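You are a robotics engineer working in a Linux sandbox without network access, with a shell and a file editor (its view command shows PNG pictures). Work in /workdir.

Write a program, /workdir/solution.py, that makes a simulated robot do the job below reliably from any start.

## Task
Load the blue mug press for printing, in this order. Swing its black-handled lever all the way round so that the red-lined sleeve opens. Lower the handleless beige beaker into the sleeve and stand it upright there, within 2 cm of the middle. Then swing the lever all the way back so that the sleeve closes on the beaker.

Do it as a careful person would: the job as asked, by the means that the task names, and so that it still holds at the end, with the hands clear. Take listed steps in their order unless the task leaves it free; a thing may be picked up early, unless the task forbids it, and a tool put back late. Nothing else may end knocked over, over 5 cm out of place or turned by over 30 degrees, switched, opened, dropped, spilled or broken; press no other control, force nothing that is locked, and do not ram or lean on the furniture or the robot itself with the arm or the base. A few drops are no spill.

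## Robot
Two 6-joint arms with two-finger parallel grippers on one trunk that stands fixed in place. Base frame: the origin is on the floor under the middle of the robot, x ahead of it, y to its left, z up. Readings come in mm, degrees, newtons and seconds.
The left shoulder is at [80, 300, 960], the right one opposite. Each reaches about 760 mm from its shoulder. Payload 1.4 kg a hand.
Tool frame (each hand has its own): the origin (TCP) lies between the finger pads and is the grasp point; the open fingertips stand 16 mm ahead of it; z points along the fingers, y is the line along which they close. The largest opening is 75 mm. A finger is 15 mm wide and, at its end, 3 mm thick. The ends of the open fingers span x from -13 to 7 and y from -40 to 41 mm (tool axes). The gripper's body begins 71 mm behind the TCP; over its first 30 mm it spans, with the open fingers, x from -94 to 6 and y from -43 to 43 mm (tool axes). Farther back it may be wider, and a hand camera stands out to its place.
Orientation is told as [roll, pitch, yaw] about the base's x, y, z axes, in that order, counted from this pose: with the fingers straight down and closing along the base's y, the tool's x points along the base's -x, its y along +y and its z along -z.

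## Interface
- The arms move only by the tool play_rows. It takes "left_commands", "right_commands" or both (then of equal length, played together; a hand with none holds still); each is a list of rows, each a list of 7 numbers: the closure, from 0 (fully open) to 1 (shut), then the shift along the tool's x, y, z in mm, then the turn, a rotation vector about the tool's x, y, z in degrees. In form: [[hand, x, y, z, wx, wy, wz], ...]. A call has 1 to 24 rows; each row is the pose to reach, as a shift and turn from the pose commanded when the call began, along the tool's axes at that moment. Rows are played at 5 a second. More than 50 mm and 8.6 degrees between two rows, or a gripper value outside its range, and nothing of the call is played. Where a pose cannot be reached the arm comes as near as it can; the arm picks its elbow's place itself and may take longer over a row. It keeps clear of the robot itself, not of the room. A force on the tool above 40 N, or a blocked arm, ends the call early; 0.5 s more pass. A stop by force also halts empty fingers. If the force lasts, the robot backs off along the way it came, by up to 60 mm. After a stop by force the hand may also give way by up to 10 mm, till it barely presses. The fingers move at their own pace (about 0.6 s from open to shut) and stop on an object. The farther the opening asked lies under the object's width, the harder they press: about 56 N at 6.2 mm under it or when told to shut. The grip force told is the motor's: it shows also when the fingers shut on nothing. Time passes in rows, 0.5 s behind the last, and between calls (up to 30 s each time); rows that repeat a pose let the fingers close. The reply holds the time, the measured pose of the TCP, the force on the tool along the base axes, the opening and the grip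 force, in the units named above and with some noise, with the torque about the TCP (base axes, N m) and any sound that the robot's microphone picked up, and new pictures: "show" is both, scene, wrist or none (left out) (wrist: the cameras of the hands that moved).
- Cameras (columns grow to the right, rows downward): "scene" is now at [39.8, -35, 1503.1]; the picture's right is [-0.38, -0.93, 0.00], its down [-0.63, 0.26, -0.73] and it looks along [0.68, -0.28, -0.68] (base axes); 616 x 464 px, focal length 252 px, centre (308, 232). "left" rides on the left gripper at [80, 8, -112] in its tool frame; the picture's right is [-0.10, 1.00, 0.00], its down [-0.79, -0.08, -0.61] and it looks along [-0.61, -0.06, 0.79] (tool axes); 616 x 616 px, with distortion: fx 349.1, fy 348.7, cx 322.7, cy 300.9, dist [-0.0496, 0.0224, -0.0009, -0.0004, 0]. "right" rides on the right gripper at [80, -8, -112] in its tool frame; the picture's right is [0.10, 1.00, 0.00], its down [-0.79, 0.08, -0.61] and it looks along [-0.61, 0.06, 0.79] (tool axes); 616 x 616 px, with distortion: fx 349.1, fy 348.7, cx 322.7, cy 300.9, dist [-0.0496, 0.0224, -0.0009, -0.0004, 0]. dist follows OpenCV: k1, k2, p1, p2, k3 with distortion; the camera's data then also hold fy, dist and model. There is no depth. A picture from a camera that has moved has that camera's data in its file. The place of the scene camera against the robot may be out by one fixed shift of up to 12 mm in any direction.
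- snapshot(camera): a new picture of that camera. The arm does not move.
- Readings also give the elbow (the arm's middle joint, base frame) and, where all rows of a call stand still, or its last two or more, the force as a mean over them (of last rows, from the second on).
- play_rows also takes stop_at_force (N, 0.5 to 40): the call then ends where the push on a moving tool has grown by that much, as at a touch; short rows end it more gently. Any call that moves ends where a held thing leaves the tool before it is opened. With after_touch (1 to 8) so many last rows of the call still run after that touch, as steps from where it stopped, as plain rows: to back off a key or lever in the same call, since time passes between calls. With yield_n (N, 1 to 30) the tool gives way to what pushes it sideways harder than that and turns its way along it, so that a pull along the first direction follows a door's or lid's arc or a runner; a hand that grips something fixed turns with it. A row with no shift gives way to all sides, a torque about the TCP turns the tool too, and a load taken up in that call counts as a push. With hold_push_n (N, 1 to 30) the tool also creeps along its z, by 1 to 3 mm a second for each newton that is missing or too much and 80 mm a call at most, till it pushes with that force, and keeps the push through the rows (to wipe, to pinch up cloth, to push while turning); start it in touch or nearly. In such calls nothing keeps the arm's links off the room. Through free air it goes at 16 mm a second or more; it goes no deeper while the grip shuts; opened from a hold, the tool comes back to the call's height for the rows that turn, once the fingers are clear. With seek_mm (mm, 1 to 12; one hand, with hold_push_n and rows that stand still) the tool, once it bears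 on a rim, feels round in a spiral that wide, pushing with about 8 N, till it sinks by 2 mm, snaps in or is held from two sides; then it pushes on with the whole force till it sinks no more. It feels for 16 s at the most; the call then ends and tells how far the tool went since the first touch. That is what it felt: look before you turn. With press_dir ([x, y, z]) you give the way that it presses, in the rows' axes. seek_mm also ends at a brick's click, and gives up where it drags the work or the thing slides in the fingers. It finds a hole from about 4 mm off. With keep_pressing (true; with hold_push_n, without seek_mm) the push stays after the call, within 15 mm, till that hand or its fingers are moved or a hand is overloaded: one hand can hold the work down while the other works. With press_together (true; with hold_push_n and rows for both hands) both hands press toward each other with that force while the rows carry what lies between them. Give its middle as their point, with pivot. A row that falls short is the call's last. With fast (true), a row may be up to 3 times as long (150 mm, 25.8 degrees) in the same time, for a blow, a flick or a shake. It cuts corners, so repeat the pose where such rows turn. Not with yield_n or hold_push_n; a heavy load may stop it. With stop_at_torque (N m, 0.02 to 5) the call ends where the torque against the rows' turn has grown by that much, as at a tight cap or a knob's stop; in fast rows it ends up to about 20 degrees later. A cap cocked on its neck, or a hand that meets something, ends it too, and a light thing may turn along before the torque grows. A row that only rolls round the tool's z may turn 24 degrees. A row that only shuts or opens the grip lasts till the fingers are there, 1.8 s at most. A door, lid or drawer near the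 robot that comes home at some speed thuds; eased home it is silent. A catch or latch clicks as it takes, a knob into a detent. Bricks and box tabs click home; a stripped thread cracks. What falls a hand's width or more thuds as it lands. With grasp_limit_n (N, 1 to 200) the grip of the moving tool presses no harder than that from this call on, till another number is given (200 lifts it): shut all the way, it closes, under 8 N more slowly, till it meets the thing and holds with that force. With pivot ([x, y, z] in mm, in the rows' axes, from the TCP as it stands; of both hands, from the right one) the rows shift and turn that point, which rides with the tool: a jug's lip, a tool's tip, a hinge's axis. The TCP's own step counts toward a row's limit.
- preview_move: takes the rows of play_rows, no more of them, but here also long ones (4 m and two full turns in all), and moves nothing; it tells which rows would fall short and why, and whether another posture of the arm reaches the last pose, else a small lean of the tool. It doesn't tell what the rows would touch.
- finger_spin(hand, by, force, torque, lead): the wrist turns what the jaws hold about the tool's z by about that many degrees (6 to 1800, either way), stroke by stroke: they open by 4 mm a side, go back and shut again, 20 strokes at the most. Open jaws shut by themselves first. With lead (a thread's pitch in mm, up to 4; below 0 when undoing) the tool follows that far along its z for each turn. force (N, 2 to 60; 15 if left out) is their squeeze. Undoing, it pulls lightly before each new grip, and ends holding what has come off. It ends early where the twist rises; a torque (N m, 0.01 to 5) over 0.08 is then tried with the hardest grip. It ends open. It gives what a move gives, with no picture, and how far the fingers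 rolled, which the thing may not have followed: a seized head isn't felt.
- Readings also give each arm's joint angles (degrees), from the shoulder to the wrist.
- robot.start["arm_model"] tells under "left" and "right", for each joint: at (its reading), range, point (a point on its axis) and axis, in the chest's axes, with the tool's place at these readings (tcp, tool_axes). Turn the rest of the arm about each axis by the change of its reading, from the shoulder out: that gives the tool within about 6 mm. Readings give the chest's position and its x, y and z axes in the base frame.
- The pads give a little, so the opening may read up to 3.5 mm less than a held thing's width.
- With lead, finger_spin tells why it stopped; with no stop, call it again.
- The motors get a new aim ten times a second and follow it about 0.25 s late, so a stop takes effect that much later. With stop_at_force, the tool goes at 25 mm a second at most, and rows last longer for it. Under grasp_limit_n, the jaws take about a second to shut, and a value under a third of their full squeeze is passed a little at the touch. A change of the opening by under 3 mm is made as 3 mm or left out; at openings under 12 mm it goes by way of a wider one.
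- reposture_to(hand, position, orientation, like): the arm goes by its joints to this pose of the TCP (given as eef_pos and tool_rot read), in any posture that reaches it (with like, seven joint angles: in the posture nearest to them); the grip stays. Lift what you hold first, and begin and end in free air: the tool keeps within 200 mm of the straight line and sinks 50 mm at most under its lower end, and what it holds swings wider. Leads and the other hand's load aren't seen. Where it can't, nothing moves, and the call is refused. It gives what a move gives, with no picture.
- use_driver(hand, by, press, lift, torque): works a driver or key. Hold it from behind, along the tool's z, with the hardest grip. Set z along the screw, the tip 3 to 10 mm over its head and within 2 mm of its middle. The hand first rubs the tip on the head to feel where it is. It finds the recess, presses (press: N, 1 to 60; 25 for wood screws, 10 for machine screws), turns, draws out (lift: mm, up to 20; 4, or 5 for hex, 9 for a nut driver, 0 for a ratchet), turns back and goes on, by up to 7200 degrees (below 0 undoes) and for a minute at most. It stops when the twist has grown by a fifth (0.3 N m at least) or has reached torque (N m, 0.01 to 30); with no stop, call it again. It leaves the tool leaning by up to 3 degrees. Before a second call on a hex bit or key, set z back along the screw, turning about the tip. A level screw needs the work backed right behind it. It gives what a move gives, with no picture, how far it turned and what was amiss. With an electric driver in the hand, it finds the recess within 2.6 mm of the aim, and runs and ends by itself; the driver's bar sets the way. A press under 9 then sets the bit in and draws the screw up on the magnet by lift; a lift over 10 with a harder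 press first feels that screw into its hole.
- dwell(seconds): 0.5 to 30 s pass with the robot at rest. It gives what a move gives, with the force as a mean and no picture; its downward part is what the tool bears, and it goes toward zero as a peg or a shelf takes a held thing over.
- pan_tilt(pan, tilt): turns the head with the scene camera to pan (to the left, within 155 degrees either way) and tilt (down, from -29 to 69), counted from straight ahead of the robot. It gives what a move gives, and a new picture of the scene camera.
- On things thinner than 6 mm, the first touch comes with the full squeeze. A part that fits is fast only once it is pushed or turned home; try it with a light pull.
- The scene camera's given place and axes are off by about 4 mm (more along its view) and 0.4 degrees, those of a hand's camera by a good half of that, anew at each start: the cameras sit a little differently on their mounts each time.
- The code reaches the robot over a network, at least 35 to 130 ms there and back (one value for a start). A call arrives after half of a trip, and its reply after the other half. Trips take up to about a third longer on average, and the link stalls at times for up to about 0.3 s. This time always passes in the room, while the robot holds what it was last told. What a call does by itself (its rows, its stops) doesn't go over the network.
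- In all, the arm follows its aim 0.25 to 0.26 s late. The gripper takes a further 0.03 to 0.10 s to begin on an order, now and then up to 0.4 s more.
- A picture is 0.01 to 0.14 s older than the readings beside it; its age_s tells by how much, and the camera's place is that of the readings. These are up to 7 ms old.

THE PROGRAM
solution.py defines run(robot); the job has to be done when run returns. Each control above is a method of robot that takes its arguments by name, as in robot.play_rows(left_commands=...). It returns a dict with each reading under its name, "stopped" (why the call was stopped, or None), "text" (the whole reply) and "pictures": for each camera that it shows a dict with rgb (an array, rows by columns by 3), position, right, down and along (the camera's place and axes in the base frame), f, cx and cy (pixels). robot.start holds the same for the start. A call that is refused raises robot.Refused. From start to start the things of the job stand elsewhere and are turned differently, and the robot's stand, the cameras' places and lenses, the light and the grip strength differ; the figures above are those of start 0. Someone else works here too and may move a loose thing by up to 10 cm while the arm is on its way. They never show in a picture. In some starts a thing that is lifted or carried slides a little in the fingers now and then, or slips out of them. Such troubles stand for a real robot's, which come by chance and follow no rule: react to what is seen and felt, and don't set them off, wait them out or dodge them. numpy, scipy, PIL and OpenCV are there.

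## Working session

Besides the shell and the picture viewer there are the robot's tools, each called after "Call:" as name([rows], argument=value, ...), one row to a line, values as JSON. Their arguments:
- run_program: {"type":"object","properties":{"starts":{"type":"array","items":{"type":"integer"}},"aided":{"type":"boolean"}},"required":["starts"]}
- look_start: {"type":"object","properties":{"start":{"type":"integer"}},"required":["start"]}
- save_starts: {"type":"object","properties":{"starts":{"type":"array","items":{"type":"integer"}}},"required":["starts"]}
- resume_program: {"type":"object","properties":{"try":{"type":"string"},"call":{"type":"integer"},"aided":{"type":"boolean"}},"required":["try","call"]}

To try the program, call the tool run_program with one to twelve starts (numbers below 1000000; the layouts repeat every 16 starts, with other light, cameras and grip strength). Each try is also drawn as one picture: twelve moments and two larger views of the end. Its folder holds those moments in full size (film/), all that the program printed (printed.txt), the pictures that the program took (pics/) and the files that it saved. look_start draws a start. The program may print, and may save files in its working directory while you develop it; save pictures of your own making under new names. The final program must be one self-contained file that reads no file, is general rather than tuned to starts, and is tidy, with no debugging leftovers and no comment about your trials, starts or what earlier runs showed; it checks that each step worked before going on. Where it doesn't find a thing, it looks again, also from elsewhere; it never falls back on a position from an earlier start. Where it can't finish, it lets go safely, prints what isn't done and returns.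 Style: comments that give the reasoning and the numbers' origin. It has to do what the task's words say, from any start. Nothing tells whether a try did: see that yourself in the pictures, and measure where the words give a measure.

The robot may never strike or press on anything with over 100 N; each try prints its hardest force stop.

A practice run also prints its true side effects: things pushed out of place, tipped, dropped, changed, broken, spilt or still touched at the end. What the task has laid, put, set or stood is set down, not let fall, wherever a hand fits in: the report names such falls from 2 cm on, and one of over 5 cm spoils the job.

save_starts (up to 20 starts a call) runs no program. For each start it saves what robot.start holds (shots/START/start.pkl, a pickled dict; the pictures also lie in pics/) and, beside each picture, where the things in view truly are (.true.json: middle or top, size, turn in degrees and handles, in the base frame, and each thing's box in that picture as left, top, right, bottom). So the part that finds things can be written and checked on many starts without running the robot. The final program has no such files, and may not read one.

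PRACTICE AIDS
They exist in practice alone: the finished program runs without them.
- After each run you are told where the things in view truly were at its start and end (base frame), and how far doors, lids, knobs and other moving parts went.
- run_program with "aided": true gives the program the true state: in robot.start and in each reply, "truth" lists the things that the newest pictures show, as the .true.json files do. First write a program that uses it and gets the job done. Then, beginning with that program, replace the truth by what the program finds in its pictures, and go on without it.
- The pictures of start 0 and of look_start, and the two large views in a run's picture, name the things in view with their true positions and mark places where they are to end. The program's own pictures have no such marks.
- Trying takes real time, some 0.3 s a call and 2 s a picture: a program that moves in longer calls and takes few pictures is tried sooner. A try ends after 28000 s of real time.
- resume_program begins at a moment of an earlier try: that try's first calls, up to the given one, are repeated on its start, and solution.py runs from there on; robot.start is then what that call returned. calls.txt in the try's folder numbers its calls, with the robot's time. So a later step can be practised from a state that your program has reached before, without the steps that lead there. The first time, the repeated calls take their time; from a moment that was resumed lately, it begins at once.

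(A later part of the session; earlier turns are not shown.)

```bash
cd /workdir/dev && cat p1_base.py p2_shapes.py
```

```text
import cv2
import numpy as np
from scipy.ndimage import map_coordinates
from scipy.spatial.transform import Rotation

# ---------------------------------------------------------------------------
# Poses: 4 x 4 matrices, in mm and degrees
# ---------------------------------------------------------------------------

inv = np.linalg.inv
norm = np.linalg.norm
FINGERS_DOWN = np.diag([-1.0, 1.0, -1.0])  # tool axes at roll = pitch = yaw = 0


def turn(rotvec):
    return cv2.Rodrigues(np.radians(np.asarray(rotvec, float)))[0]


def turn_vector(rotation):
    return Rotation.from_matrix(rotation).as_rotvec(degrees=True)


def pose(rotation=np.eye(3), place=(0, 0, 0)):
    result = np.eye(4)
    result[:3, :3], result[:3, 3] = rotation, place
    return result


def apply(frame, points):
    return np.asarray(points, float) @ frame[:3, :3].T + frame[:3, 3]


def nudged(frame, change):
    """The frame turned about its own origin by change[:3], then shifted by change[3:]."""
    return pose(turn(change[:3]) @ frame[:3, :3], frame[:3, 3] + change[3:])


def shifted(frame, shift):
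    return pose(frame[:3, :3], frame[:3, 3] + shift)


def change_between(first, second):
    """The change that nudges the first frame into the second."""
    return np.r_[turn_vector(second[:3, :3] @ first[:3, :3].T), second[:3, 3] - first[:3, 3]]


def heading(azimuth):
    return np.array([np.cos(np.radians(azimuth)), np.sin(np.radians(azimuth)), 0.0])


def hand_axes(azimuth, tilt):
    """Fingers raised by tilt from straight down toward the azimuth, closing level."""
    return turn([0, 0, azimuth]) @ turn([0, -tilt, 0]) @ FINGERS_DOWN


def lean(frame):
    """Angle between the frame's z and the vertical."""
    return np.degrees(np.arccos(np.clip(frame[2, 2], -1, 1)))


def spread(*sigmas):
    return np.diag(np.square(np.array(sigmas, float)))


# ---------------------------------------------------------------------------
# Shapes.  Each part is convex and given as a cloud of surface points, so that
# its outline in a picture is the hull of their projections.  The dimensions
# were measured by fitting these shapes to close pictures from many sides.
#
# The press frame, in which the whole job is planned, has its origin on the
# bench under the middle of the sleeve, x toward the press's back and z up.
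# ---------------------------------------------------------------------------

CRADLE_Z = 24.0              # the sleeve's floor is the top of the base plate
SLEEVE_TOP = 112.0
PIVOT = np.array([-8.0, 64.0, 0.0])        # upright axis of lever and jaw
HANDLE_SHUT = np.array([-98.5, -22.5, 0.0])
HANDLE_RADIUS = 12.0
LEVER_TRAVEL = 58.0          # clockwise, seen from above, from shut to open

BEAKER_HEIGHT = 106.0
BEAKER_RADIUS = 39.0         # at the rim: too wide for the 75 mm gripper
BEAKER_WALL = 4.0


def rounded_box(low, high, radius):
    steps = np.radians(np.linspace(0, 90, 7))
    octant = np.array([[np.cos(a) * np.cos(b), np.sin(a) * np.cos(b), np.sin(b)]
                       for a in steps for b in steps])
    middle, half = np.add(high, low) / 2, np.subtract(high, low) / 2 - radius
    return np.vstack([middle + (2 * np.array(corner) - 1) * (half + radius * octant)
                      for corner in np.ndindex(2, 2, 2)])


def turned_part(axis, profile):
    """Solid of revolution about an upright axis, from (height, radius) pairs."""
    ring = np.array([heading(a) for a in range(0, 360, 6)])
    return np.vstack([np.add(axis, (0, 0, z)) + r * ring for z, r in profile])


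# A part is (points, colour); parts whose colour is None only hide others.
PRESS = [
    (rounded_box((-85, -110, 3.3), (155, 110, CRADLE_Z), 7), "blue"),
    (rounded_box((80.5, -100, CRADLE_Z), (155.5, 100, 160), 7), "blue"),
    (np.array([[80.3, y, z] for y in (-15, 75.2) for z in (125, 150.5)]), "dark"),  # display
    (turned_part((0, 0, 0), [(CRADLE_Z, 54), (SLEEVE_TOP, 54)]), None),
    (turned_part(PIVOT, [(CRADLE_Z, 8), (118, 17), (125, 17)]), None),  # post and cam
]
HANDLE = [(turned_part(HANDLE_SHUT, [(49, 10), (51, 11.8), (129, 11.8), (131, 10)]), "dark")]
BEAKER = [(turned_part((0, 0, 0), [(0, 27), (27, 35.5), (BEAKER_HEIGHT, 38.7)]), "beige")]


def lever_pose(opened):
    """Pose of the lever in the press frame, opened by so many degrees."""
    rotation = turn([0, 0, -opened])
    return pose(rotation, PIVOT - rotation @ PIVOT)


def placed(frame, parts, colours=True):
    return [(apply(frame, points), colour if colours else None) for points, colour in parts]


def hand_parts(opening):
    """Fingers, body and camera of a gripper in tool axes, as things that hide the view."""
    blade = np.array([[6, 0, 16], [6, 3, 16], [-5, 0, 16], [-5, 3, 16], [-60, 0, -38],
                      [6, 0, -60], [6, 31, -60], [-70, 0, -60], [-70, 31, -60]], float)
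    fingers = [(blade + [0, opening / 2, 0]) * [1, side, 1] for side in (-1, 1)]
    body = rounded_box((-94, -45, -100), (8, 45, -58), 1)
    return [(points, None) for points in fingers + [body]]
```

```bash
cd /workdir/dev && cat p3_fit.py p4_find.py
```

```text
# ---------------------------------------------------------------------------
# Fitting outlines to pictures
# ---------------------------------------------------------------------------

class Picture:
    """One camera picture with its lens, and colour maps in which each kind of part is high."""

    def __init__(self, data):
        self.data = data
        self.stated_pose = pose(
            Rotation.from_matrix(np.c_[data["right"], data["down"], data["along"]]).as_matrix(),
            data["position"])
        self.rgb = cv2.GaussianBlur(data["rgb"].astype(np.float32), (0, 0), 0.7)
        self.size = np.array(self.rgb.shape[1::-1])
        self.cover = []  # clouds, in camera axes, of what stands in the way
        red, green, blue = np.moveaxis(cv2.GaussianBlur(self.rgb, (0, 0), 0.7) + 4, 2, 0)
        # Logs of colour ratios hardly change with shade, and a colour cast only
        # offsets them.  The weight 0.42 makes wood, wall and white china alike,
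        # and leaves the beaker about 0.08 above them all.
        self.warmth = np.log(green / blue)
        self.pink = np.log(red / green) - 0.42 * self.warmth
        brightest = self.rgb.max(axis=2)
        self.blue = np.clip((self.rgb[..., 2] - self.rgb[..., 0]) / (brightest + 20), -0.2, 0.4)
        # The maps are scaled so that a good edge is a step of about 1.  Seen at a
        # glancing angle the blue paint turns grey, but stays darker than the room.
        self.maps = {
            "blue": self.blue - 0.7 * np.log(self.rgb[..., 0] + 40),
            "dark": -1.4 * np.log(brightest + 20),
        }
        self.brightness = brightest

    def learn_beige(self, pixels):
        """Make the map for the beaker from its colour, in this light, at these pixels."""
        pink, warmth, bright = (np.median(look_up(image, pixels))
                                for image in (self.pink, self.warmth, self.brightness))
        unlike = np.sqrt(np.square((self.pink - pink) / 0.065) + np.square((self.warmth - warmth) / 0.22)
                         + np.square(np.maximum(0.5 - self.brightness / bright, 0) / 0.15))
        self.maps["beige"] = 1 - np.clip(unlike, 0.2, 1.2)

    def project(self, points):
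        data = self.data
        x, y = np.moveaxis(points[..., :2] / np.maximum(points[..., 2:], 10), -1, 0)
        if "dist" in data:
            k1, k2, p1, p2 = data["dist"][:4]
            r2 = np.minimum(x * x + y * y, 3.0)  # the lens model only holds inside the picture
            gain = 1 + k1 * r2 + k2 * r2 * r2
            x, y = (x * gain + 2 * p1 * x * y + p2 * (r2 + 2 * x * x),
                    y * gain + p1 * (r2 + 2 * y * y) + 2 * p2 * x * y)
        return np.stack([data["f"] * x + data["cx"], data.get("fy", data["f"]) * y + data["cy"]], -1)

    def ray(self, pixel):
        """Direction of a pixel in camera axes, without the lens's slight distortion."""
        return np.r_[(np.subtract(pixel, (self.data["cx"], self.data["cy"]))) / self.data["f"], 1]


def look_up(image, pixels):
    return map_coordinates(image, [pixels[..., 1], pixels[..., 0]], order=1, mode="nearest")


def hull_of(points):
    """Corners of a cloud's outline (camera axes), counter-clockwise in x, y."""
    flat = points[:, :2] / np.maximum(points[:, 2:], 10)
    order = cv2.convexHull((1000 * flat).astype(np.float32), returnPoints=False).ravel()
    return points[order], flat[order]


def outward(tangents):
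    return np.stack([tangents[:, 1], -tangents[:, 0]], 1) / (norm(tangents, axis=1)[:, None] + 1e-12)


class Outline:
    """Evenly spaced points on the visible outline of some parts, seen from a camera pose."""

    def __init__(self, picture, camera, parts, count=170):
        clouds = placed(inv(camera), parts) + [(points, None) for points in picture.cover]
        clouds = [(points, colour) for points, colour in clouds if points[:, 2].mean() > 20]
        hulls = [hull_of(points) for points, _ in clouds]
        sides = [np.roll(flat, -1, 0) - flat for _, flat in hulls]
        focal = picture.data["f"]
        total = sum(norm(side, axis=1).sum() for side, cloud in zip(sides, clouds) if cloud[1])
        spacing = np.clip(total / count, 2 / focal, 10 / focal)
        found = [(np.zeros((0, 3)), np.zeros((0, 3)), np.zeros(0, "U8"))]
        for index, (_, colour) in enumerate(clouds):
            if colour is None:
                continue
            corners = hulls[index][0]
            way = np.r_[0, np.cumsum(norm(sides[index], axis=1))]
            at = np.arange(spacing / 2, min(way[-1], 12), spacing)
            side = np.searchsorted(way, at) - 1
            along = np.roll(corners, -1, 0)[side] - corners[side]
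            points = corners[side] + along * ((at - way[side]) / np.diff(way)[side])[:, None]
            flat = points[:, :2] / np.maximum(points[:, 2:], 10)
            free = points[:, 2] > 20
            for other, (cloud, other_colour) in enumerate(clouds):
                # Hidden by what stands in front, and invisible against its own
                # colour.  A blue part can't hide the dark parts that it carries.
                if other == index or other_colour == "blue" != colour:
                    continue
                outside = ((flat[:, None] - hulls[other][1]) * outward(sides[other])).sum(2).max(1)
                in_front = norm(cloud.mean(0)) < norm(points, axis=1)
                free &= (outside * focal > 3) | ~(in_front | (other_colour == colour))
            found.append((points[free], along[free], np.full(free.sum(), colour)))
        points, along, colours = (np.concatenate(column) for column in zip(*found))
        pixels = picture.project(points)
        inside = np.all((pixels > 3) & (pixels < picture.size - 4), axis=1)
        points, along = points[inside], along[inside]
        self.picture, self.colours, self.pixels = picture, colours[inside], pixels[inside]
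        self.normals = outward(picture.project(points + along / norm(along, axis=1)[:, None]) - self.pixels)
        self.points = apply(camera, points)

    def pixels_from(self, camera):
        return self.picture.project(apply(inv(camera), self.points))

    def profiles(self, image, offsets, which=slice(None)):
        """The image across the outline, outward, averaged over 5 pixels along it."""
        normals = self.normals[which][:, None]
        across = self.pixels[which][:, None] + normals * offsets[:, None]
        along = normals[..., ::-1] * [1, -1]
        return sum(look_up(image, across + k * along) for k in (-1.7, 0, 1.7)) / 3

    def edges(self, reach):
        """How far outward the true edge lies from each point (NaN where there is none)."""
        offsets = np.arange(-reach - 2, reach + 2.01, 0.5)
        step = np.zeros((len(self.pixels), len(offsets) - 6))
        for colour in set(self.colours):
            which = self.colours == colour
            profile = self.profiles(self.picture.maps[colour], offsets, which)
            step[which] = profile[:, :-6] - profile[:, 6:]  # the drop over 3 pixels
        offsets = offsets[3:-3]
        # The maps say which edge is the right one, but they are not linear in
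        # the light; the steepest change of plain colour there says where it is.
        best = (np.minimum(step, 0.5) * (1 - 0.3 * np.abs(offsets) / reach) + 0.1 * step).argmax(1)
        rows = np.arange(len(best))
        fine = np.arange(-reach - 1, reach + 1.01, 0.5)
        colour = np.stack([self.profiles(self.picture.rgb[..., c], fine) for c in range(3)], -1)
        slope = colour[:, 2:] - colour[:, :-2]
        slope = norm(slope - 0.6 * slope.mean(2, keepdims=True), axis=2)  # shading counts less
        peak = np.where(np.abs(offsets - offsets[best][:, None]) <= 1.5, slope, 0).argmax(1)
        peak = np.clip(peak, 1, len(offsets) - 2)
        before, top, after = (slope[rows, peak + k] for k in (-1, 0, 1))
        between = 0.25 * (after - before) / np.maximum(2 * top - before - after, 1e-3)
        good = (step[rows, best] > 0.25) & (top >= before) & (top >= after)
        return np.where(good, offsets[peak] + between, np.nan)


def slopes_of(function, x):
    """The function's value at x and its derivatives, on a last axis."""
    value = function(x)
    return value, np.stack([(function(x + 0.01 * unit) - value) / 0.01 for unit in np.eye(len(x))], -1)


class Fit:
    """Numbers x that bring the outline of some parts onto the edges of a picture.

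    camera_at(x) is the camera's pose in the parts' frame; mean and covariance
    are what is known of x beforehand.  Afterwards `seen` counts the outline
    points that should be visible, `agree` those that lie on an edge, and
    `information` is the picture's share of the inverse covariance of x.
    """

    def __init__(self, picture, parts, camera_at, mean, covariance):
        self.picture, self.parts, self.camera_at = picture, parts, camera_at
        self.mean, self.covariance = np.asarray(mean, float), covariance
        tries = [self.refine(x) for x in self.candidates()]
        self.agree, self.seen, self.x, self.information = max(tries, key=lambda t: t[0] - 0.3 * t[1])
        self.share = self.agree / max(self.seen, 1)

    def candidates(self):
        """Starting points: the best of many draws from the prior, on blurred maps."""
        outline = Outline(self.picture, self.camera_at(self.mean), self.parts, 90)
        if len(outline.pixels) < 8:
            return [self.mean]
        _, slopes = slopes_of(lambda x: outline.pixels_from(self.camera_at(x)), self.mean)
        root = np.linalg.cholesky(self.covariance)
        doubt = np.sqrt(np.mean(np.square(slopes @ root).sum(2)))  # in pixels
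        if doubt < 2:
            return [self.mean]
        width = np.clip(doubt / 6, 1.5, 4)
        maps = {c: cv2.GaussianBlur(self.picture.maps[c], (0, 0), width) for c in set(outline.colours)}

        def score(draws):
            pixels = outline.pixels + np.einsum("pij,dj->dpi", slopes @ root, draws)
            total = -0.1 * np.square(draws).sum(1)
            for colour, image in maps.items():
                which = outline.colours == colour
                across = width * outline.normals[which]
                drop = look_up(image, pixels[:, which] - across) - look_up(image, pixels[:, which] + across)
                total += np.clip(drop, -0.2, 0.7).sum(1)
            return total

        random = np.random.default_rng(0)
        draws = 1.3 * random.standard_normal((3000, len(self.mean)))
        for scatter in (0.4, 0.2):
            best = draws[np.argsort(-score(draws))[:20]]
            draws = np.repeat(best, 50, 0) + scatter * random.standard_normal((1000, len(self.mean)))
        return [self.mean + root @ draw for draw in draws[np.argsort(-score(draws))[:3]]] + [self.mean]

    def refine(self, x):
        prior = inv(self.covariance)
        for reach in (10, 7, 4, 3, 2, 2):
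            reach = min(reach, 5) if "dist" not in self.picture.data else reach
            outline = Outline(self.picture, self.camera_at(x), self.parts)
            offsets = outline.edges(reach) if len(outline.pixels) else np.zeros(0)
            found = ~np.isnan(offsets)

            def miss(x):
                moved = outline.pixels_from(self.camera_at(x)) - outline.pixels
                return ((moved * outline.normals).sum(1) - offsets)[found]

            for _ in range(3):
                error, slopes = slopes_of(miss, x)
                # Wrong edges lose their weight; neighbours err alike, so each
                # counts as good to 1.5 pixels although they scatter by 0.3.
                weight = 1 / (1 + np.square(error / (0.35 * reach))) / 1.5 ** 2
                information = slopes.T @ (weight[:, None] * slopes)
                x = x - np.linalg.solve(information + prior,
                                        slopes.T @ (weight * error) + prior @ (x - self.mean))
        return int((np.abs(miss(x)) < 1.2).sum()), len(offsets), x, information


# ---------------------------------------------------------------------------
# Finding the press, its lever and the beaker
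# ---------------------------------------------------------------------------

def find_press(picture):
    """Pose of the press in the base frame from a head picture, or None."""
    mask = cv2.morphologyEx((picture.blue > 0.2).astype(np.uint8), cv2.MORPH_CLOSE, np.ones((5, 5)))
    _, _, stats, middles = cv2.connectedComponentsWithStats(mask)
    camera = picture.stated_pose
    fits = []
    for blob in np.argsort(-stats[1:, cv2.CC_STAT_AREA])[:3] + 1:
        ray = camera[:3, :3] @ picture.ray(middles[blob])
        if stats[blob, cv2.CC_STAT_AREA] < 500 or ray[2] > -0.2:
            continue
        for yaw in (0, -25, 25):
            # First guess: the blue's middle lies 50 mm over a bench of the usual
            # 900 mm.  The press's size in the picture then gives the real height.
            middle = camera[:3, 3] + ray * (950 - camera[2, 3]) / ray[2]
            guess = pose(turn([0, 0, yaw]), middle - 50 * heading(yaw) - [0, 0, 50])
            sight = ray / norm(ray)
            doubt = spread(0.3, 0.3, 8, 12, 12, 12)
            doubt[3:, 3:] += 50 ** 2 * np.outer(sight, sight)
            fit = Fit(picture, PRESS, lambda x: inv(nudged(guess, x)) @ camera, np.zeros(6), doubt)
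            if fit.agree >= 50 and fit.share > 0.6:
                fits.append((fit.agree - 0.3 * fit.seen, nudged(guess, fit.x)))
    return max(fits, key=lambda f: f[0])[1] if fits else None


def find_lever(picture, camera, around=LEVER_TRAVEL / 2, doubt=25.0, hiding=()):
    """How many degrees the lever stands open, or None if its handle isn't seen."""
    def camera_at(x):
        return inv(lever_pose(x[0])) @ camera

    fits = []
    for start in np.arange(around - 1.4 * doubt, around + 1.4 * doubt + 0.1, min(doubt, 7)):
        parts = HANDLE + placed(inv(lever_pose(start)), PRESS[3:] + list(hiding), colours=False)
        fits.append(Fit(picture, parts, camera_at, [start], spread(3)))
    fit = max(fits, key=lambda f: f.agree - 0.3 * f.seen)
    return fit.x[0] if fit.agree >= 12 and fit.share > 0.55 else None


def beaker_candidates(picture, camera):
    """Places on the bench where a pinkish beaker would fit the picture, the likeliest first."""
    x, y = np.mgrid[-320:200:6.0, -560:560:6.0]
    feet = np.stack([x.ravel(), y.ravel(), 0 * x.ravel()], 1)
    feet = feet[(np.abs(feet[:, 1]) > 130) | (feet[:, 0] < -105)]  # not where the press stands
    ahead = (feet - camera[:3, 3]) * [1, 1, 0]
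    ahead /= norm(ahead, axis=1)[:, None]
    side, up = np.cross(ahead, [0, 0, 1]), np.array([0, 0, 1.0])

    def pixels(spots):  # (to the side, away from the camera, up), in mm from each foot
        return picture.project(apply(inv(camera), np.stack(
            [feet + s * side + a * ahead + z * up for s, a, z in spots], 1)))

    inner = pixels([(s * r, 0, z) for s in (-1, 0, 1) for z, r in ((15, 20), (45, 27), (75, 28), (100, 28))]
                   + [(0, 24, 106), (0, -16, 4)])
    outer = pixels([(s * r, 0, z) for s in (-1, 1) for z, r in ((10, 43), (45, 49), (75, 50), (100, 51))]
                   + [(0, 56, 106), (0, -46, 0)])
    lit = np.where(picture.brightness > 0.25 * np.percentile(picture.brightness, 80), picture.pink, -1)
    within, around = look_up(lit, inner), look_up(lit, outer)
    level = np.median(within, axis=1)[:, None]
    # Pinker than its surroundings, even within, and neither the red of the
    # machines nor the orange of the floor (0.25 or more over the picture's middle).
    score = (np.clip(level - around, -0.03, 0.06).mean(1)
             - np.minimum(np.abs(within - level), 0.1).mean(1))
    usual = np.median(picture.pink)
    score[(level[:, 0] > usual + 0.2) | (level[:, 0] < usual - 0.05)] = -1
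    score[~np.all((inner > 0) & (inner < picture.size), axis=(1, 2))] = -1
    places = []
    while len(places) < 4 and score.max() > 0.015:
        places.append(feet[score.argmax()])
        score[norm(feet - places[-1], axis=1) < 50] = -1
    return places


def fit_beaker(picture, camera, guess, doubt, hiding=()):
    """The beaker's pose near a guess, with its covariance, or None if it isn't there.

    The five numbers fitted are its lean about x and y, and the shift of its rim.
    """
    rim = pose(place=(0, 0, BEAKER_HEIGHT))

    def beaker_at(x):
        return nudged(guess @ rim, np.r_[x[:2], 0, x[2:]]) @ inv(rim)

    # The colour is taken where the guess has the beaker's wall and nothing hides it.
    wall = apply(inv(camera) @ guess, turned_part((0, 0, 0), [(z, 20) for z in range(25, 100, 10)])[::5])
    for cloud in picture.cover + [points for points, _ in placed(inv(camera), hiding)]:
        if 20 < cloud[:, 2].mean() and norm(cloud.mean(0)) < norm(wall.mean(0)) + 15 and len(wall):
            flat = hull_of(cloud)[1]
            offsets = (wall[:, :2] / np.maximum(wall[:, 2:], 10))[:, None] - flat
            clear = (offsets * outward(np.roll(flat, -1, 0) - flat)).sum(2).max(1) > 0
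            wall = wall[clear] if clear.sum() >= 8 else wall
    pixels = picture.project(wall)
    pixels = pixels[np.all((pixels > 0) & (pixels < picture.size), axis=1) & (wall[:, 2] > 20)]
    if len(pixels) < 8:
        return None
    picture.learn_beige(pixels)
    fit = Fit(picture, BEAKER + placed(inv(guess), hiding, colours=False),
              lambda x: inv(beaker_at(x)) @ camera, np.zeros(5), doubt)
    fit.pose = beaker_at(fit.x)
    fit.doubt = inv(fit.information + inv(doubt))
    DEBUG.append(fit)
    return fit if fit.agree >= 20 and fit.share > 0.55 else None


def find_beaker(picture, camera):
    """Pose of the beaker standing somewhere on the bench, or None."""
    fits = [fit_beaker(picture, camera, pose(place=foot), spread(0.3, 0.3, 6, 6, 2), PRESS)
            for foot in beaker_candidates(picture, camera)]
    fits = [fit for fit in fits if fit]
    return max(fits, key=lambda f: f.share).pose if fits else None

DEBUG = []
```

```bash
cd /workdir/dev && cat p5_arm.py p6_job.py p9_debug.py build.sh fits.py mont.py
```

```text
# ---------------------------------------------------------------------------
# The arms
# ---------------------------------------------------------------------------

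class Trouble(Exception):
    """A step that didn't work, and can't be made to."""


class Arm:
    """One arm, moved to true poses in the press frame.

    The hand truly lies some degrees and up to 2 cm from where the motors read
    it.  Every hand picture that shows the press measures that error, and a
    Gaussian process carries the measurements over to other postures.
    """

    def __init__(self, job, name):
        self.job, self.name = job, name
        self.side = 1 if name == "left" else -1
        start = job.robot.start
        model = start["arm_model"][name]
        self.used = [i for i, (low, high) in enumerate(model["range"]) if low < high]
        chest = pose(np.array(start["chest axes"]).T, start["chest position"])
        self.rest, self.limits, axes, points = (
            np.array(model[key], float)[self.used] for key in ("at", "range", "axis", "point"))
        self.axes = (axes / norm(axes, axis=1)[:, None]) @ chest[:3, :3].T
        self.points = apply(chest, points)
        self.rest_tool = chest @ pose(
            Rotation.from_matrix(np.array(model["tool_axes"]).T).as_matrix(), model["tcp"])
        self.command = self.reading()
        self.closure = 0.0
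        self.mount = inv(self.command) @ Picture(start["pictures"][name]).stated_pose
        self.measured = []  # (joints, error terms, error, its covariance) for each picture

    # Readings ---------------------------------------------------------------

    def read(self, what):
        return self.job.reply[f"{self.name}_{what}"]

    def reading(self):
        rotation = Rotation.from_euler("xyz", self.read("tool_rot"), degrees=True).as_matrix()
        return pose(rotation @ FINGERS_DOWN, self.read("eef_pos"))

    def joints(self):
        return np.array(self.read("joint angles"), float)[self.used]

    # Kinematics -------------------------------------------------------------

    def chain(self, joints):
        """The tool's pose in the base frame, and its change per degree of each joint."""
        frame, axes, points = np.eye(4), [], []
        for axis, point, angle in zip(self.axes, self.points, joints - self.rest):
            axes.append(frame[:3, :3] @ axis)
            points.append(apply(frame, point))
            rotation = turn(axis * angle)
            frame = frame @ pose(rotation, point - rotation @ point)
        tool = frame @ self.rest_tool
        return tool, np.c_[axes, np.radians(np.cross(axes, tool[:3, 3] - points))].T

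    def solve(self, target, spare=4.0):
        """Joints for a pose in the base frame, and whether they reach it with degrees to spare."""
        low, high = self.limits[:, 0] + spare, self.limits[:, 1] - spare
        low[2] += 3 * spare  # the elbow is straight at about 13 degrees
        joints = self.rest + [0, 0, 0, -30, 0, 0]
        weights = np.array([3.5] * 3 + [1] * 3)  # a degree moves the wrist by 3.5 mm
        for _ in range(40):
            tool, slopes = self.chain(joints)
            miss, slopes = weights * change_between(tool, target), weights[:, None] * slopes
            if norm(miss) < 0.1:
                break
            step = np.linalg.solve(slopes.T @ slopes + 0.01 * np.eye(6), slopes.T @ miss)
            joints, before = np.clip(joints + step * min(1, 25 / np.abs(step).max()), low, high), joints
            if norm(joints - before) < 0.01:
                break
        return joints, norm(miss) < 0.5

    # Where the hand truly is ------------------------------------------------

    def error_terms(self, joints):
        """What one standard deviation of each steady cause adds to the error."""
        tool, slopes = self.chain(joints)
        zero = np.zeros((3, 3))
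        return np.c_[slopes * [1, 1, 1, 1.5, 1.5, 4],    # joint zeros, the wrist's the worst
                     np.r_[zero, 10 * np.eye(3)],        # the head camera's placing of the press
                     np.r_[0.4 * np.eye(3), zero],
                     np.r_[zero, 4 * tool[:3, :3]]]      # a shift in the hand

    def error(self, joints):
        """Mean and covariance of the nudge from the read pose to the true one."""
        def kernel(a, b):
            apart = np.sum(np.square(a[0] - b[0]))
            return (a[1] @ b[1].T + np.exp(-apart / (2 * 40 ** 2)) * spread(0.4, 0.4, 0.4, 2, 2, 2)  # sag
                    + np.exp(-apart / (2 * 8 ** 2)) * spread(0.25, 0.25, 0.25, 1, 1, 1))             # play

        here = (joints, self.error_terms(joints))
        mean, covariance = np.zeros(6), kernel(here, here)
        if self.measured:
            among = np.block([[kernel(a, b) + (a[3] if a is b else 0) for b in self.measured]
                              for a in self.measured])
            across = np.hstack([kernel(here, b) for b in self.measured])
            gain = np.linalg.solve(among, across.T).T
            mean, covariance = gain @ np.concatenate([m[2] for m in self.measured]), covariance - gain @ across.T
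        return mean, covariance + spread(0.15, 0.15, 0.15, 0.6, 0.6, 0.6)

    def tool(self):
        """The true pose of the tool in the press frame."""
        return inv(self.job.press) @ nudged(self.reading(), self.error(self.joints())[0])

    def aim(self, target):
        """What the motors read when the tool truly is at a pose in the press frame."""
        wanted = motors = self.job.press @ target
        for _ in range(2):
            motors = nudged(wanted, -self.error(self.solve(motors)[0])[0])
        return motors

    def reaches(self, target):
        return self.solve(self.aim(target))[1]

    def bearing(self, place):
        """Azimuth of a place in the press frame, seen from this arm's shoulder."""
        way = place - apply(inv(self.job.press), self.points[0])
        return np.degrees(np.arctan2(way[1], way[0]))

    def parts(self):
        return placed(self.tool(), hand_parts(self.read("grip_width")))

    def look(self, parts):
        """A hand picture and its camera's pose in the press frame.

        Where enough of the parts (known, in the press frame) is in view, they
        correct that pose and what is known of the arm's error.
        """
        snap = self.job.robot.snapshot(camera=self.name)
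        self.job.snap = snap
        picture = Picture(snap["pictures"][self.name])
        picture.cover = [points for points, _ in placed(inv(self.mount), hand_parts(self.read("grip_width")))]
        joints, reading = self.joints(), picture.stated_pose @ inv(self.mount)
        mean, covariance = self.error(joints)

        def camera_at(error):
            return inv(self.job.press) @ nudged(reading, error) @ self.mount

        fit = Fit(picture, parts, camera_at, mean, covariance)
        picture.located = fit.agree >= 45 and fit.share > 0.6
        print(f"   look {self.name} {fit.agree}/{fit.seen} err", fit.x.round(1), "new", (fit.x - mean).round(1), "sd", np.sqrt(np.diag(covariance)).round(1))
        DEBUG.append(fit)
        if picture.located:
            noise = inv(fit.information + inv(spread(5, 5, 5, 30, 30, 30)))
            alone = fit.x + noise @ np.linalg.solve(covariance, fit.x - mean)  # the prior taken out again
            self.measured.append((joints, self.error_terms(joints), alone,
                                  noise + spread(0.15, 0.15, 0.15, 0.6, 0.6, 0.6)))
        picture.camera = camera_at(fit.x if picture.located else mean)
        return picture

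    # Moving -----------------------------------------------------------------

    def play(self, poses, **options):
        """Command poses (base frame), one a row.  False if the robot stopped short."""
        for first in range(0, len(poses), 24):
            part = poses[first:first + 24]
            steps = [inv(self.command) @ target for target in part]
            rows = [[float(v) for v in (self.closure, *step[:3, 3], *turn_vector(step[:3, :3]))] for step in steps]
            reply = self.job.reply = self.job.robot.play_rows(**{f"{self.name}_commands": rows}, **options)
            self.command = part[-1]
            print("  ", self.name, "t", reply["t"], "n", len(rows), "at", self.tool()[:3, 3].round(1) if self.job.press is not None else "", "lag", change_between(self.command, self.reading()).round(1), "F", self.read("wrist_force"), self.read("moment"), "w", self.read("grip_width"), self.read("gripper_force"), reply["stopped"] or "", [(k, v) for k, v in reply.items() if "reach" in k or "sound" in k or "heard" in k] or "")
            if reply["stopped"] or any("out of reach" in key for key in reply):
                self.command = self.reading()  # the robot has given up the rest of the command
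                return False
        return True

    def glide(self, goals, step=40.0, rest=1, **options):
        """Straight lines through poses in the base frame, step mm or 7 degrees a row at most."""
        poses = [self.command]
        for goal in goals:
            start, change = poses[-1], change_between(poses[-1], goal)
            count = int(max(norm(change[3:]) / step, norm(change[:3]) / min(7, step / 2))) + 1
            poses += [nudged(start, change * (i + 1) / count) for i in range(count)]
        return self.play(poses[1:] + poses[-1:] * rest, **options)

    def move(self, *targets, **options):
        return self.glide([self.aim(target) for target in targets], **options)

    def travel(self, motors):
        """A long way in free air.  Even turns of the joints stay in reach throughout."""
        start, end = self.solve(self.command, 0)[0], self.solve(motors)[0]
        for count in range(1, 80):
            poses = [self.command] + [self.chain(start + (end - start) * (i + 1) / count)[0] for i in range(count)]
            changes = np.array([change_between(a, b) for a, b in zip(poses, poses[1:])])
            if norm(changes[:, 3:], axis=1).max() < 42 and norm(changes[:, :3], axis=1).max() < 7.5:
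                break
        return self.play(poses[1:] + poses[-1:])

    def settle(self, target, within=1.2):
        """Friction leaves the joints up to 5 mm off their command: ask for the rest again."""
        motors = self.aim(target)
        for _ in range(4):
            miss = change_between(self.reading(), motors)
            if norm(miss[3:]) < within or norm(change_between(self.command, motors)[3:]) > 14:
                break
            if not self.glide([nudged(self.command, 0.8 * miss)], step=8):
                break
        return norm(change_between(self.reading(), motors)[3:])

    def set_opening(self, opening):
        """The opening (mm) that the fingers go to with the next rows."""
        self.closure = 1 - opening / 75

    def grip(self, opening, **options):
        self.set_opening(opening)
        self.play([self.command] * 4, **options)
        return self.read("grip_width")


class Job:
    def __init__(self, robot):
        self.robot, self.reply = robot, robot.start
        self.press = None
        self.lever = 0.0
        self.beaker = None
        self.left, self.right = Arm(self, "left"), Arm(self, "right")

    def scenery(self, beaker=True, handle=True):
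        parts = PRESS + placed(lever_pose(self.lever), HANDLE, handle)
        return parts + (placed(self.beaker, BEAKER, False) if beaker and self.beaker is not None else [])

    def park(self, arm):
        arm.travel(pose(hand_axes(10 * arm.side, 35), (320, 370 * arm.side, 1100)))

    def head_picture(self, **aim):
        self.snap = self.robot.pan_tilt(**aim) if aim else self.robot.snapshot(camera="scene")
        return Picture(self.snap["pictures"]["scene"])

    def survey(self):
        for arm in (self.left, self.right):
            arm.glide([shifted(arm.command, (-50, 0, 40)), shifted(arm.command, (-50, 0, 130))], rest=0)
            self.park(arm)
        picture = self.head_picture(pan=-5, tilt=47)
        self.press = find_press(picture)
        camera = inv(self.press) @ picture.stated_pose
        self.lever = find_lever(picture, camera)
        self.beaker = find_beaker(picture, camera)
        print("press", self.press[:3, 3], "lever", self.lever, "beaker", self.beaker[:3, 3])

    def view_pose(self, arm, target, distance=320.0, azimuth=None, tilt=36):
        target = np.array(target, float)
        azimuth = arm.bearing(target) if azimuth is None else azimuth
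        for tilt in range(tilt, 80, 3):
            axes = hand_axes(azimuth, tilt)
            view = pose(axes, target - distance * axes @ [-0.25, 0, 0.97] - axes @ arm.mount[:3, 3])
            if arm.reaches(view):
                break
        return view

    def view_press(self, arm):
        arm.travel(arm.aim(self.view_pose(arm, (-25, 15, 70))))
        return arm.look(self.scenery())

    def handle_grasp(self, arm, opened):
        handle = apply(lever_pose(opened), HANDLE_SHUT)
        inward = np.degrees(np.arctan2(*(PIVOT - handle)[1::-1]))
        azimuth = inward + np.clip(arm.bearing(handle) - inward, -35, 35)
        axes = hand_axes(azimuth, 65)
        return pose(axes, handle + [0, 0, 117] - axes @ [6, 0, -8])

    def swing(self, arm, goal):
        grasp = self.handle_grasp(arm, self.lever)
        arm.set_opening(52)
        before = grasp @ pose(place=(-15, 0, -65))
        arm.travel(arm.aim(before))
        picture = arm.look(self.scenery())
        print("lever seen", find_lever(picture, picture.camera, self.lever, 4))
        arm.move(grasp, step=15)
        arm.settle(grasp, 2.5)
        arm.grip(0, grasp_limit_n=15)
        way = np.sign(goal - self.lever)
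        angles = np.arange(self.lever, goal + 6.1 * way, 4 * way)
        for a in angles[1:]:
            arm.move(self.handle_grasp(arm, a), step=10)
            h = apply(arm.tool(), [6, 0, -8]) - PIVOT
            print("      cmd", round(a, 1), "is", round(223.7 - np.degrees(np.arctan2(h[1], h[0])) % 360, 1), "r", round(norm(h[:2]), 1), "z", round(h[2], 1))
        self.lever = goal
        arm.move(self.handle_grasp(arm, goal), step=10)
        arm.grip(45)
        arm.move(self.handle_grasp(arm, goal) @ pose(place=(-15, 0, -65)), step=20)
        picture = arm.look(self.scenery())
        print("lever seen", find_lever(picture, picture.camera, self.lever, 4))

    def pinch(self, azimuth, tilt, dip=16.0):
        """Tool pose in the frame of the beaker."""
        behind = dip * np.tan(np.radians(tilt))
        ahead = 11 * np.cos(np.radians(tilt))
        inner = np.sqrt((BEAKER_RADIUS - BEAKER_WALL) ** 2 - ((behind + ahead) / 2) ** 2)
        corner = ((behind - ahead) / 2 * heading(azimuth) + (inner + BEAKER_RADIUS) / 2 * heading(azimuth - 90)
                  + [0, 0, BEAKER_HEIGHT - dip])
        axes = hand_axes(azimuth, tilt)
        return pose(axes, corner - axes @ [6, 0, 16])

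    def see_beaker(self, arm, guess, doubt):
        picture = arm.look(self.scenery())
        hiding = self.scenery(beaker=False) + [p for a in (self.left, self.right) if a is not arm for p in a.parts()]
        fit = fit_beaker(picture, picture.camera, guess, doubt, hiding)
        if fit:
            print("   beaker", fit.agree, fit.seen, "foot", fit.pose[:3, 3].round(1), "x", fit.x.round(1), "sd", np.sqrt(np.diag(fit.doubt)).round(1))
        else:
            print("   beaker not seen", DEBUG[-1].agree, DEBUG[-1].seen)
        return fit.pose if fit else None

    def truth(self):
        for t in self.snap.get("truth", []):
            if "beaker" in t["name"] or "clamp" in t["name"] or "jaw" in t["name"]:
                print("      TRUE", t["name"], t["centre"], t.get("tilt"), t.get("now"))

    def load(self, arm, other):
        self.view_press(other)
        self.view_press(arm) if False else None
        tilt = 60
        azimuth = arm.bearing(self.beaker[:3, 3])
        pinch = self.pinch(azimuth, tilt)
        arm.set_opening(28)
        arm.travel(arm.aim(shifted(self.beaker @ pinch, [0, 0, 60] - 60 * heading(azimuth))))
        self.beaker = self.see_beaker(arm, self.beaker, spread(1, 1, 6, 6, 4))
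        self.beaker = pose(place=self.beaker[:3, 3])
        arm.move(shifted(self.beaker @ pinch, [0, 0, 30]), step=20)
        self.beaker = self.see_beaker(arm, self.beaker, spread(1, 1, 3, 3, 3))
        self.beaker = pose(place=apply(self.beaker, [0, 0, 106]) - [0, 0, 106])
        arm.move(shifted(self.beaker @ pinch, [0, 0, 5]), step=8)
        arm.settle(self.beaker @ pinch)
        self.see_beaker(arm, self.beaker, spread(1, 1, 3, 3, 3))
        arm.grip(0, grasp_limit_n=200)
        self.beaker = self.see_beaker(arm, self.beaker, spread(3, 3, 3, 3, 3))
        self.truth()
        hold = inv(arm.tool()) @ self.beaker
        arm.move(shifted(arm.tool(), [0, 0, 30]), step=8)
        self.beaker = self.see_beaker(arm, arm.tool() @ hold, spread(3, 3, 3, 3, 3))
        self.truth()
        arm.move(shifted(arm.tool(), [0, 0, 100]), step=20)
        self.beaker = self.see_beaker(arm, arm.tool() @ hold, spread(3, 3, 3, 3, 3))
        self.truth()
        hold = inv(arm.tool()) @ self.beaker
        spin = (10 if arm.side < 0 else -15) - azimuth
        def at(z): return pose(turn([0, 0, spin]), (0, 0, z)) @ inv(hold)
        arm.move(at(128), step=20)
        for z in (128, 80, 40, 24):
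            arm.move(at(z), step=10)
            arm.settle(at(z), 2)
            self.beaker = self.see_beaker(arm, arm.tool() @ hold, spread(3, 3, 3, 3, 3)) if True else None
            self.beaker = arm.tool() @ hold
            self.see_beaker(other, arm.tool() @ hold, spread(3, 3, 4, 4, 4))
            self.truth()
        arm.grip(22)
        arm.move(shifted(arm.tool(), [0, 0, 40]), step=10)
        self.park(arm)
        self.see_beaker(other, self.beaker, spread(3, 3, 4, 4, 4))
        self.truth()


def run(robot):
    job = Job(robot)
    try:
        job.survey()
        job.view_press(job.left)
        job.swing(job.left, LEVER_TRAVEL)
        job.park(job.left)
        job.view_press(job.right)
        job.right.travel(job.right.aim(job.view_pose(job.right, job.beaker[:3, 3] + [0, 60, 60])))
        job.see_beaker(job.right, job.beaker, spread(1, 1, 6, 6, 4))
        job.load(job.right, job.left)
        job.swing(job.left, 0.0)
        job.park(job.left)
        job.head_picture()
    finally:
        dump()

def dump():
    import pickle
    out = []
    for i, fit in enumerate(DEBUG):
        im = fit.picture.data["rgb"].copy()
        o = Outline(fit.picture, fit.camera_at(fit.x), fit.parts)
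        e = o.edges(2) if len(o.pixels) else []
        out.append((id(fit.picture), fit.picture.data, o.pixels, e, fit.agree, fit.seen, fit.camera_at(fit.x)))
    pickle.dump(out, open("fits.pkl", "wb"))
np.set_printoptions(suppress=True, linewidth=200)
cd /workdir/dev; cat p1_base.py p2_shapes.py p3_fit.py p4_find.py p5_arm.py p6_job.py p9_debug.py > ../solution.py; python3 -m py_compile ../solution.py; rm -rf ../__pycache__
import sys,pickle,cv2,numpy as np,glob
# fits.py run first last : montage of the pictures with their fitted outlines
run=glob.glob(f'/workdir/runs/{int(sys.argv[1]):03d}_*')[0]
F=pickle.load(open(run+'/fits.pkl','rb'));ims={};txt={}
for k,d,px,e,a,s,_ in F:
    im=ims.setdefault(k,(d['rgb'].copy(),'dist' in d))[0];txt[k]=txt.get(k,'')+f' {a}/{s}'
    for p,x in zip(px,e): cv2.circle(im,tuple(np.round(p*16).astype(int)),16,(0,255,0) if abs(x)<1.2 else (255,0,255),-1,cv2.LINE_AA,4)
out=[]
for i,(k,(im,h)) in enumerate(ims.items()):
    c=np.zeros((616,616,3),np.uint8);c[:im.shape[0]]=im[::-1,::-1,::-1] if h else im[:,:,::-1];cv2.putText(c,f'#{i}'+txt[k],(5,20),0,.6,(0,255,255),2);out.append(c)
print(len(out),'pictures')
sel=[out[int(i)] for i in sys.argv[2].split(',') if int(i)<len(out)]
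cols=int(sys.argv[3]) if len(sys.argv)>3 else 3
while len(sel)%cols: sel.append(sel[0]*0)
m=np.vstack([np.hstack(sel[i:i+cols]) for i in range(0,len(sel),cols)])
if cols>3: m=cv2.resize(m,None,fx=3/cols,fy=3/cols,interpolation=cv2.INTER_AREA)
cv2.imwrite('/workdir/m1.png',m)
import sys,cv2,numpy as np
# mont.py out cols files...   (hand pictures are turned upright)
out,cols=sys.argv[1],int(sys.argv[2])
ims=[]
for f in sys.argv[3:]:
    im=cv2.imread(f)
    if 'left' in f or 'right' in f: im=im[::-1,::-1].copy()
    c=np.zeros((616,616,3),np.uint8); h,w=im.shape[:2]; c[:min(h,616),:min(w,616)]=im[:616,:616]
    cv2.putText(c,f[-28:],(5,15),0,.5,(0,255,255),1); ims.append(c)
while len(ims)%cols: ims.append(ims[0]*0)
cv2.imwrite(out,np.vstack([np.hstack(ims[i:i+cols]) for i in range(0,len(ims),cols)]))
```

View /workdir/runs/007_start0/film.png

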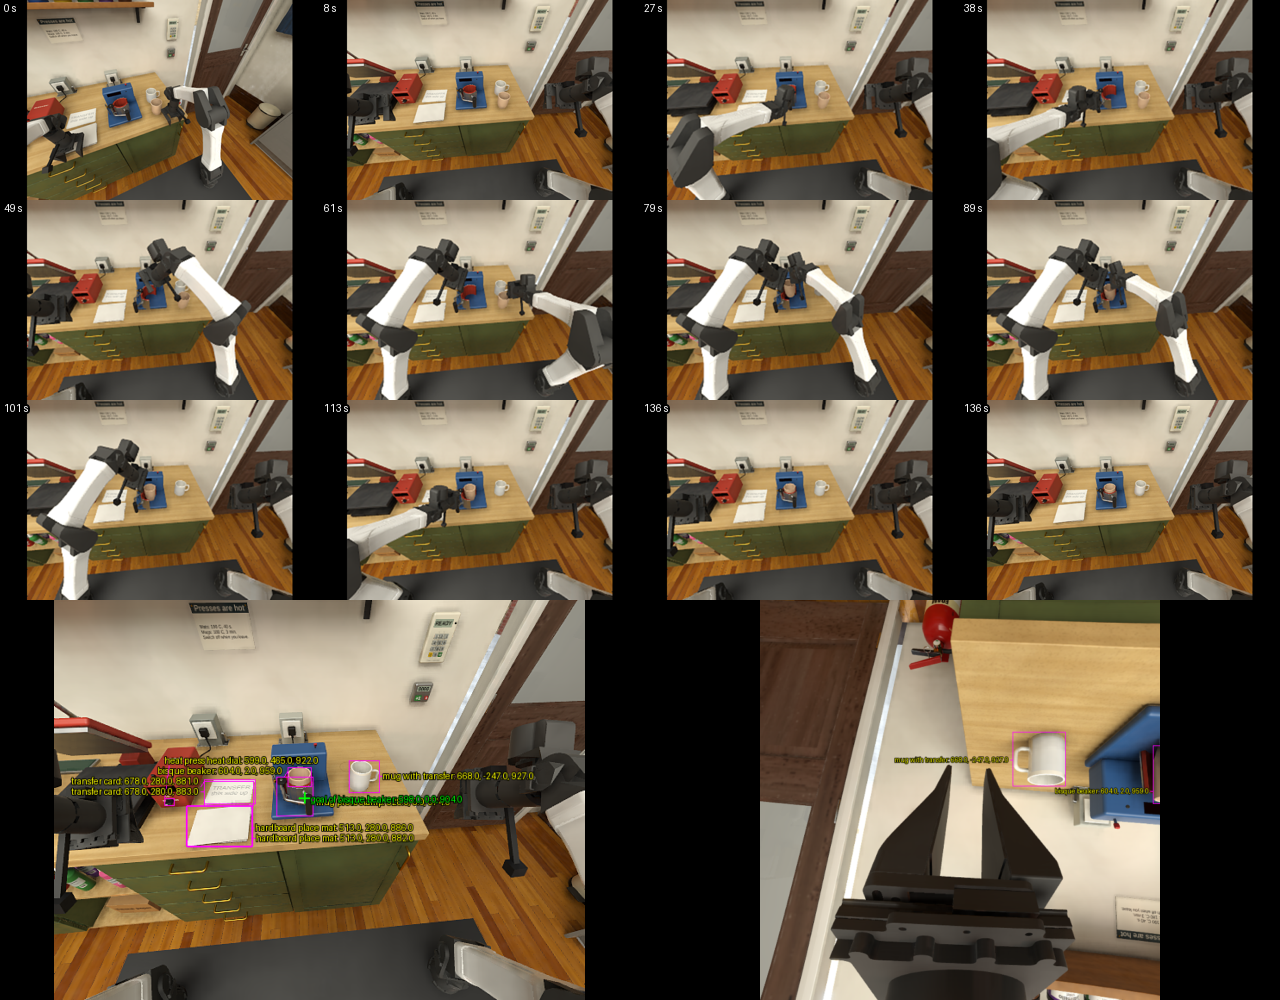

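```bash
cd /workdir && python3 dev/fits.py 7 9,10,11,13,14,15,16,17,18 3; cat shots/0/pics/000_scene.true.json | head -80; ls runs/007_start0/film
```

```text
24 pictures
{"time_s": 0.0, "things": [{"name": "mug press clamp", "centre": [528.0, 8.0, 974.0], "handles": [[500.0, -22.0, 970.0]], "moves": "turns", "axis": [0.0, 0.0, 1.0], "pivot": [590.0, 64.0, 949.0], "now": 58.0, "shut_open": [0.0, 58.0], "box": [187, 241, 242, 280]}, {"name": "bisque beaker", "centre": [528.0, -220.0, 933.0], "size": [78.0, 68.0, 106.0], "yaw": -39.0, "tilt": 0, "foot_top_z": [880.0, 986.0], "box": [287, 228, 314, 267]}, {"name": "mug press cradle", "top": [598.0, 0.0, 904.0], "size": [90.0, 90.0], "yaw": -90.0}, {"name": "hardboard place mat", "centre": [513.0, 280.0, 886.0], "size": [190.0, 150.0, 4.0], "yaw": -87.0, "tilt": 0, "foot_top_z": [884.0, 888.0], "box": [88, 285, 163, 358]}, {"name": "hardboard place mat", "centre": [513.0, 280.0, 882.0], "size": [190.0, 150.0, 4.0], "yaw": -90.0, "tilt": 0, "foot_top_z": [880.0, 884.0], "box": [99, 286, 163, 355]}, {"name": "heat press heat dial", "centre": [599.0, 465.0, 922.0], "handles": [[592.0, 465.0, 922.0]], "moves": "turns", "axis": [1.0, 0.0, 0.0], "pivot": [608.0, 465.0, 922.0], "now": 0.0, "shut_open": [0.0, 180.0]}, {"name": "transfer card", "centre": [678.0, 280.0, 883.0], "size": [170.0, 130.0, 2.0], "yaw": -93.0, "tilt": 0, "foot_top_z": [882.0, 884.0], "box": [90, 251, 161, 299]}, {"name": "transfer card", "centre": [678.0, 280.0, 881.0], "size": [170.0, 130.0, 2.0], "yaw": -90.0, "tilt": 0, "foot_top_z": [880.0, 882.0], "box": [92, 251, 160, 300]}, {"name": "mug with transfer", "centre": [668.0, -247.0, 927.0], "size": [115.0, 80.0, 95.0], "yaw": -90.0, "tilt": 0, "foot_top_z": [880.0, 975.0], "box": [276, 204, 308, 240]}, {"name":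 "screen bench fourth unit top drawer", "centre": [617.0, 407.0, 741.0], "handles": [[402.0, 407.0, 774.0]], "moves": "slides", "axis": [-1.0, 0.0, 0.0], "now": 0.0, "shut_open": [0.0, 380.0], "box": [0, 333, 215, 431]}, {"name": "mug press jaw", "centre": [573.0, 4.0, 949.0], "moves": "turns", "axis": [0.0, 0.0, -1.0], "pivot": [590.0, 64.0, 949.0], "now": -0.0, "shut_open": [0.0, 14.0], "box": [201, 238, 240, 270]}, {"name": "screen bench fourth unit second drawer", "centre": [617.0, 407.0, 595.0], "handles": [[402.0, 407.0, 628.0]], "moves": "slides", "axis": [-1.0, 0.0, 0.0], "now": 0.0, "shut_open": [0.0, 380.0], "box": [0, 347, 226, 456]}, {"name": "mug press", "centre": [633.0, 0.0, 960.0], "size": [220.0, 240.0, 160.0], "yaw": -90.0, "tilt": 0, "foot_top_z": [880.0, 1040.0], "box": [174, 191, 268, 296]}, {"name": "heat press", "centre": [698.0, 625.0, 947.0], "size": [430.0, 360.0, 135.0], "yaw": -90.0, "tilt": 0, "foot_top_z": [880.0, 1015.0], "box": [0, 226, 87, 339]}, {"name": "screen bench fifth unit door", "centre": [449.0, -162.0, 466.0], "handles": [[401.0, -380.0, 705.0]], "moves": "turns", "axis": [0.0, 0.0, -1.0], "pivot": [438.0, 93.0, 0.0], "now": 0.0, "shut_open": [0.0, 95.0], "box": [208, 277, 365, 402]}]}00_0s.png
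01_8s.png
02_27s.png
03_38s.png
04_49s.png
05_61s.png
06_79s.png
07_89s.png
08_101s.png
09_113s.png
10_136s.png
11_136s.png
```

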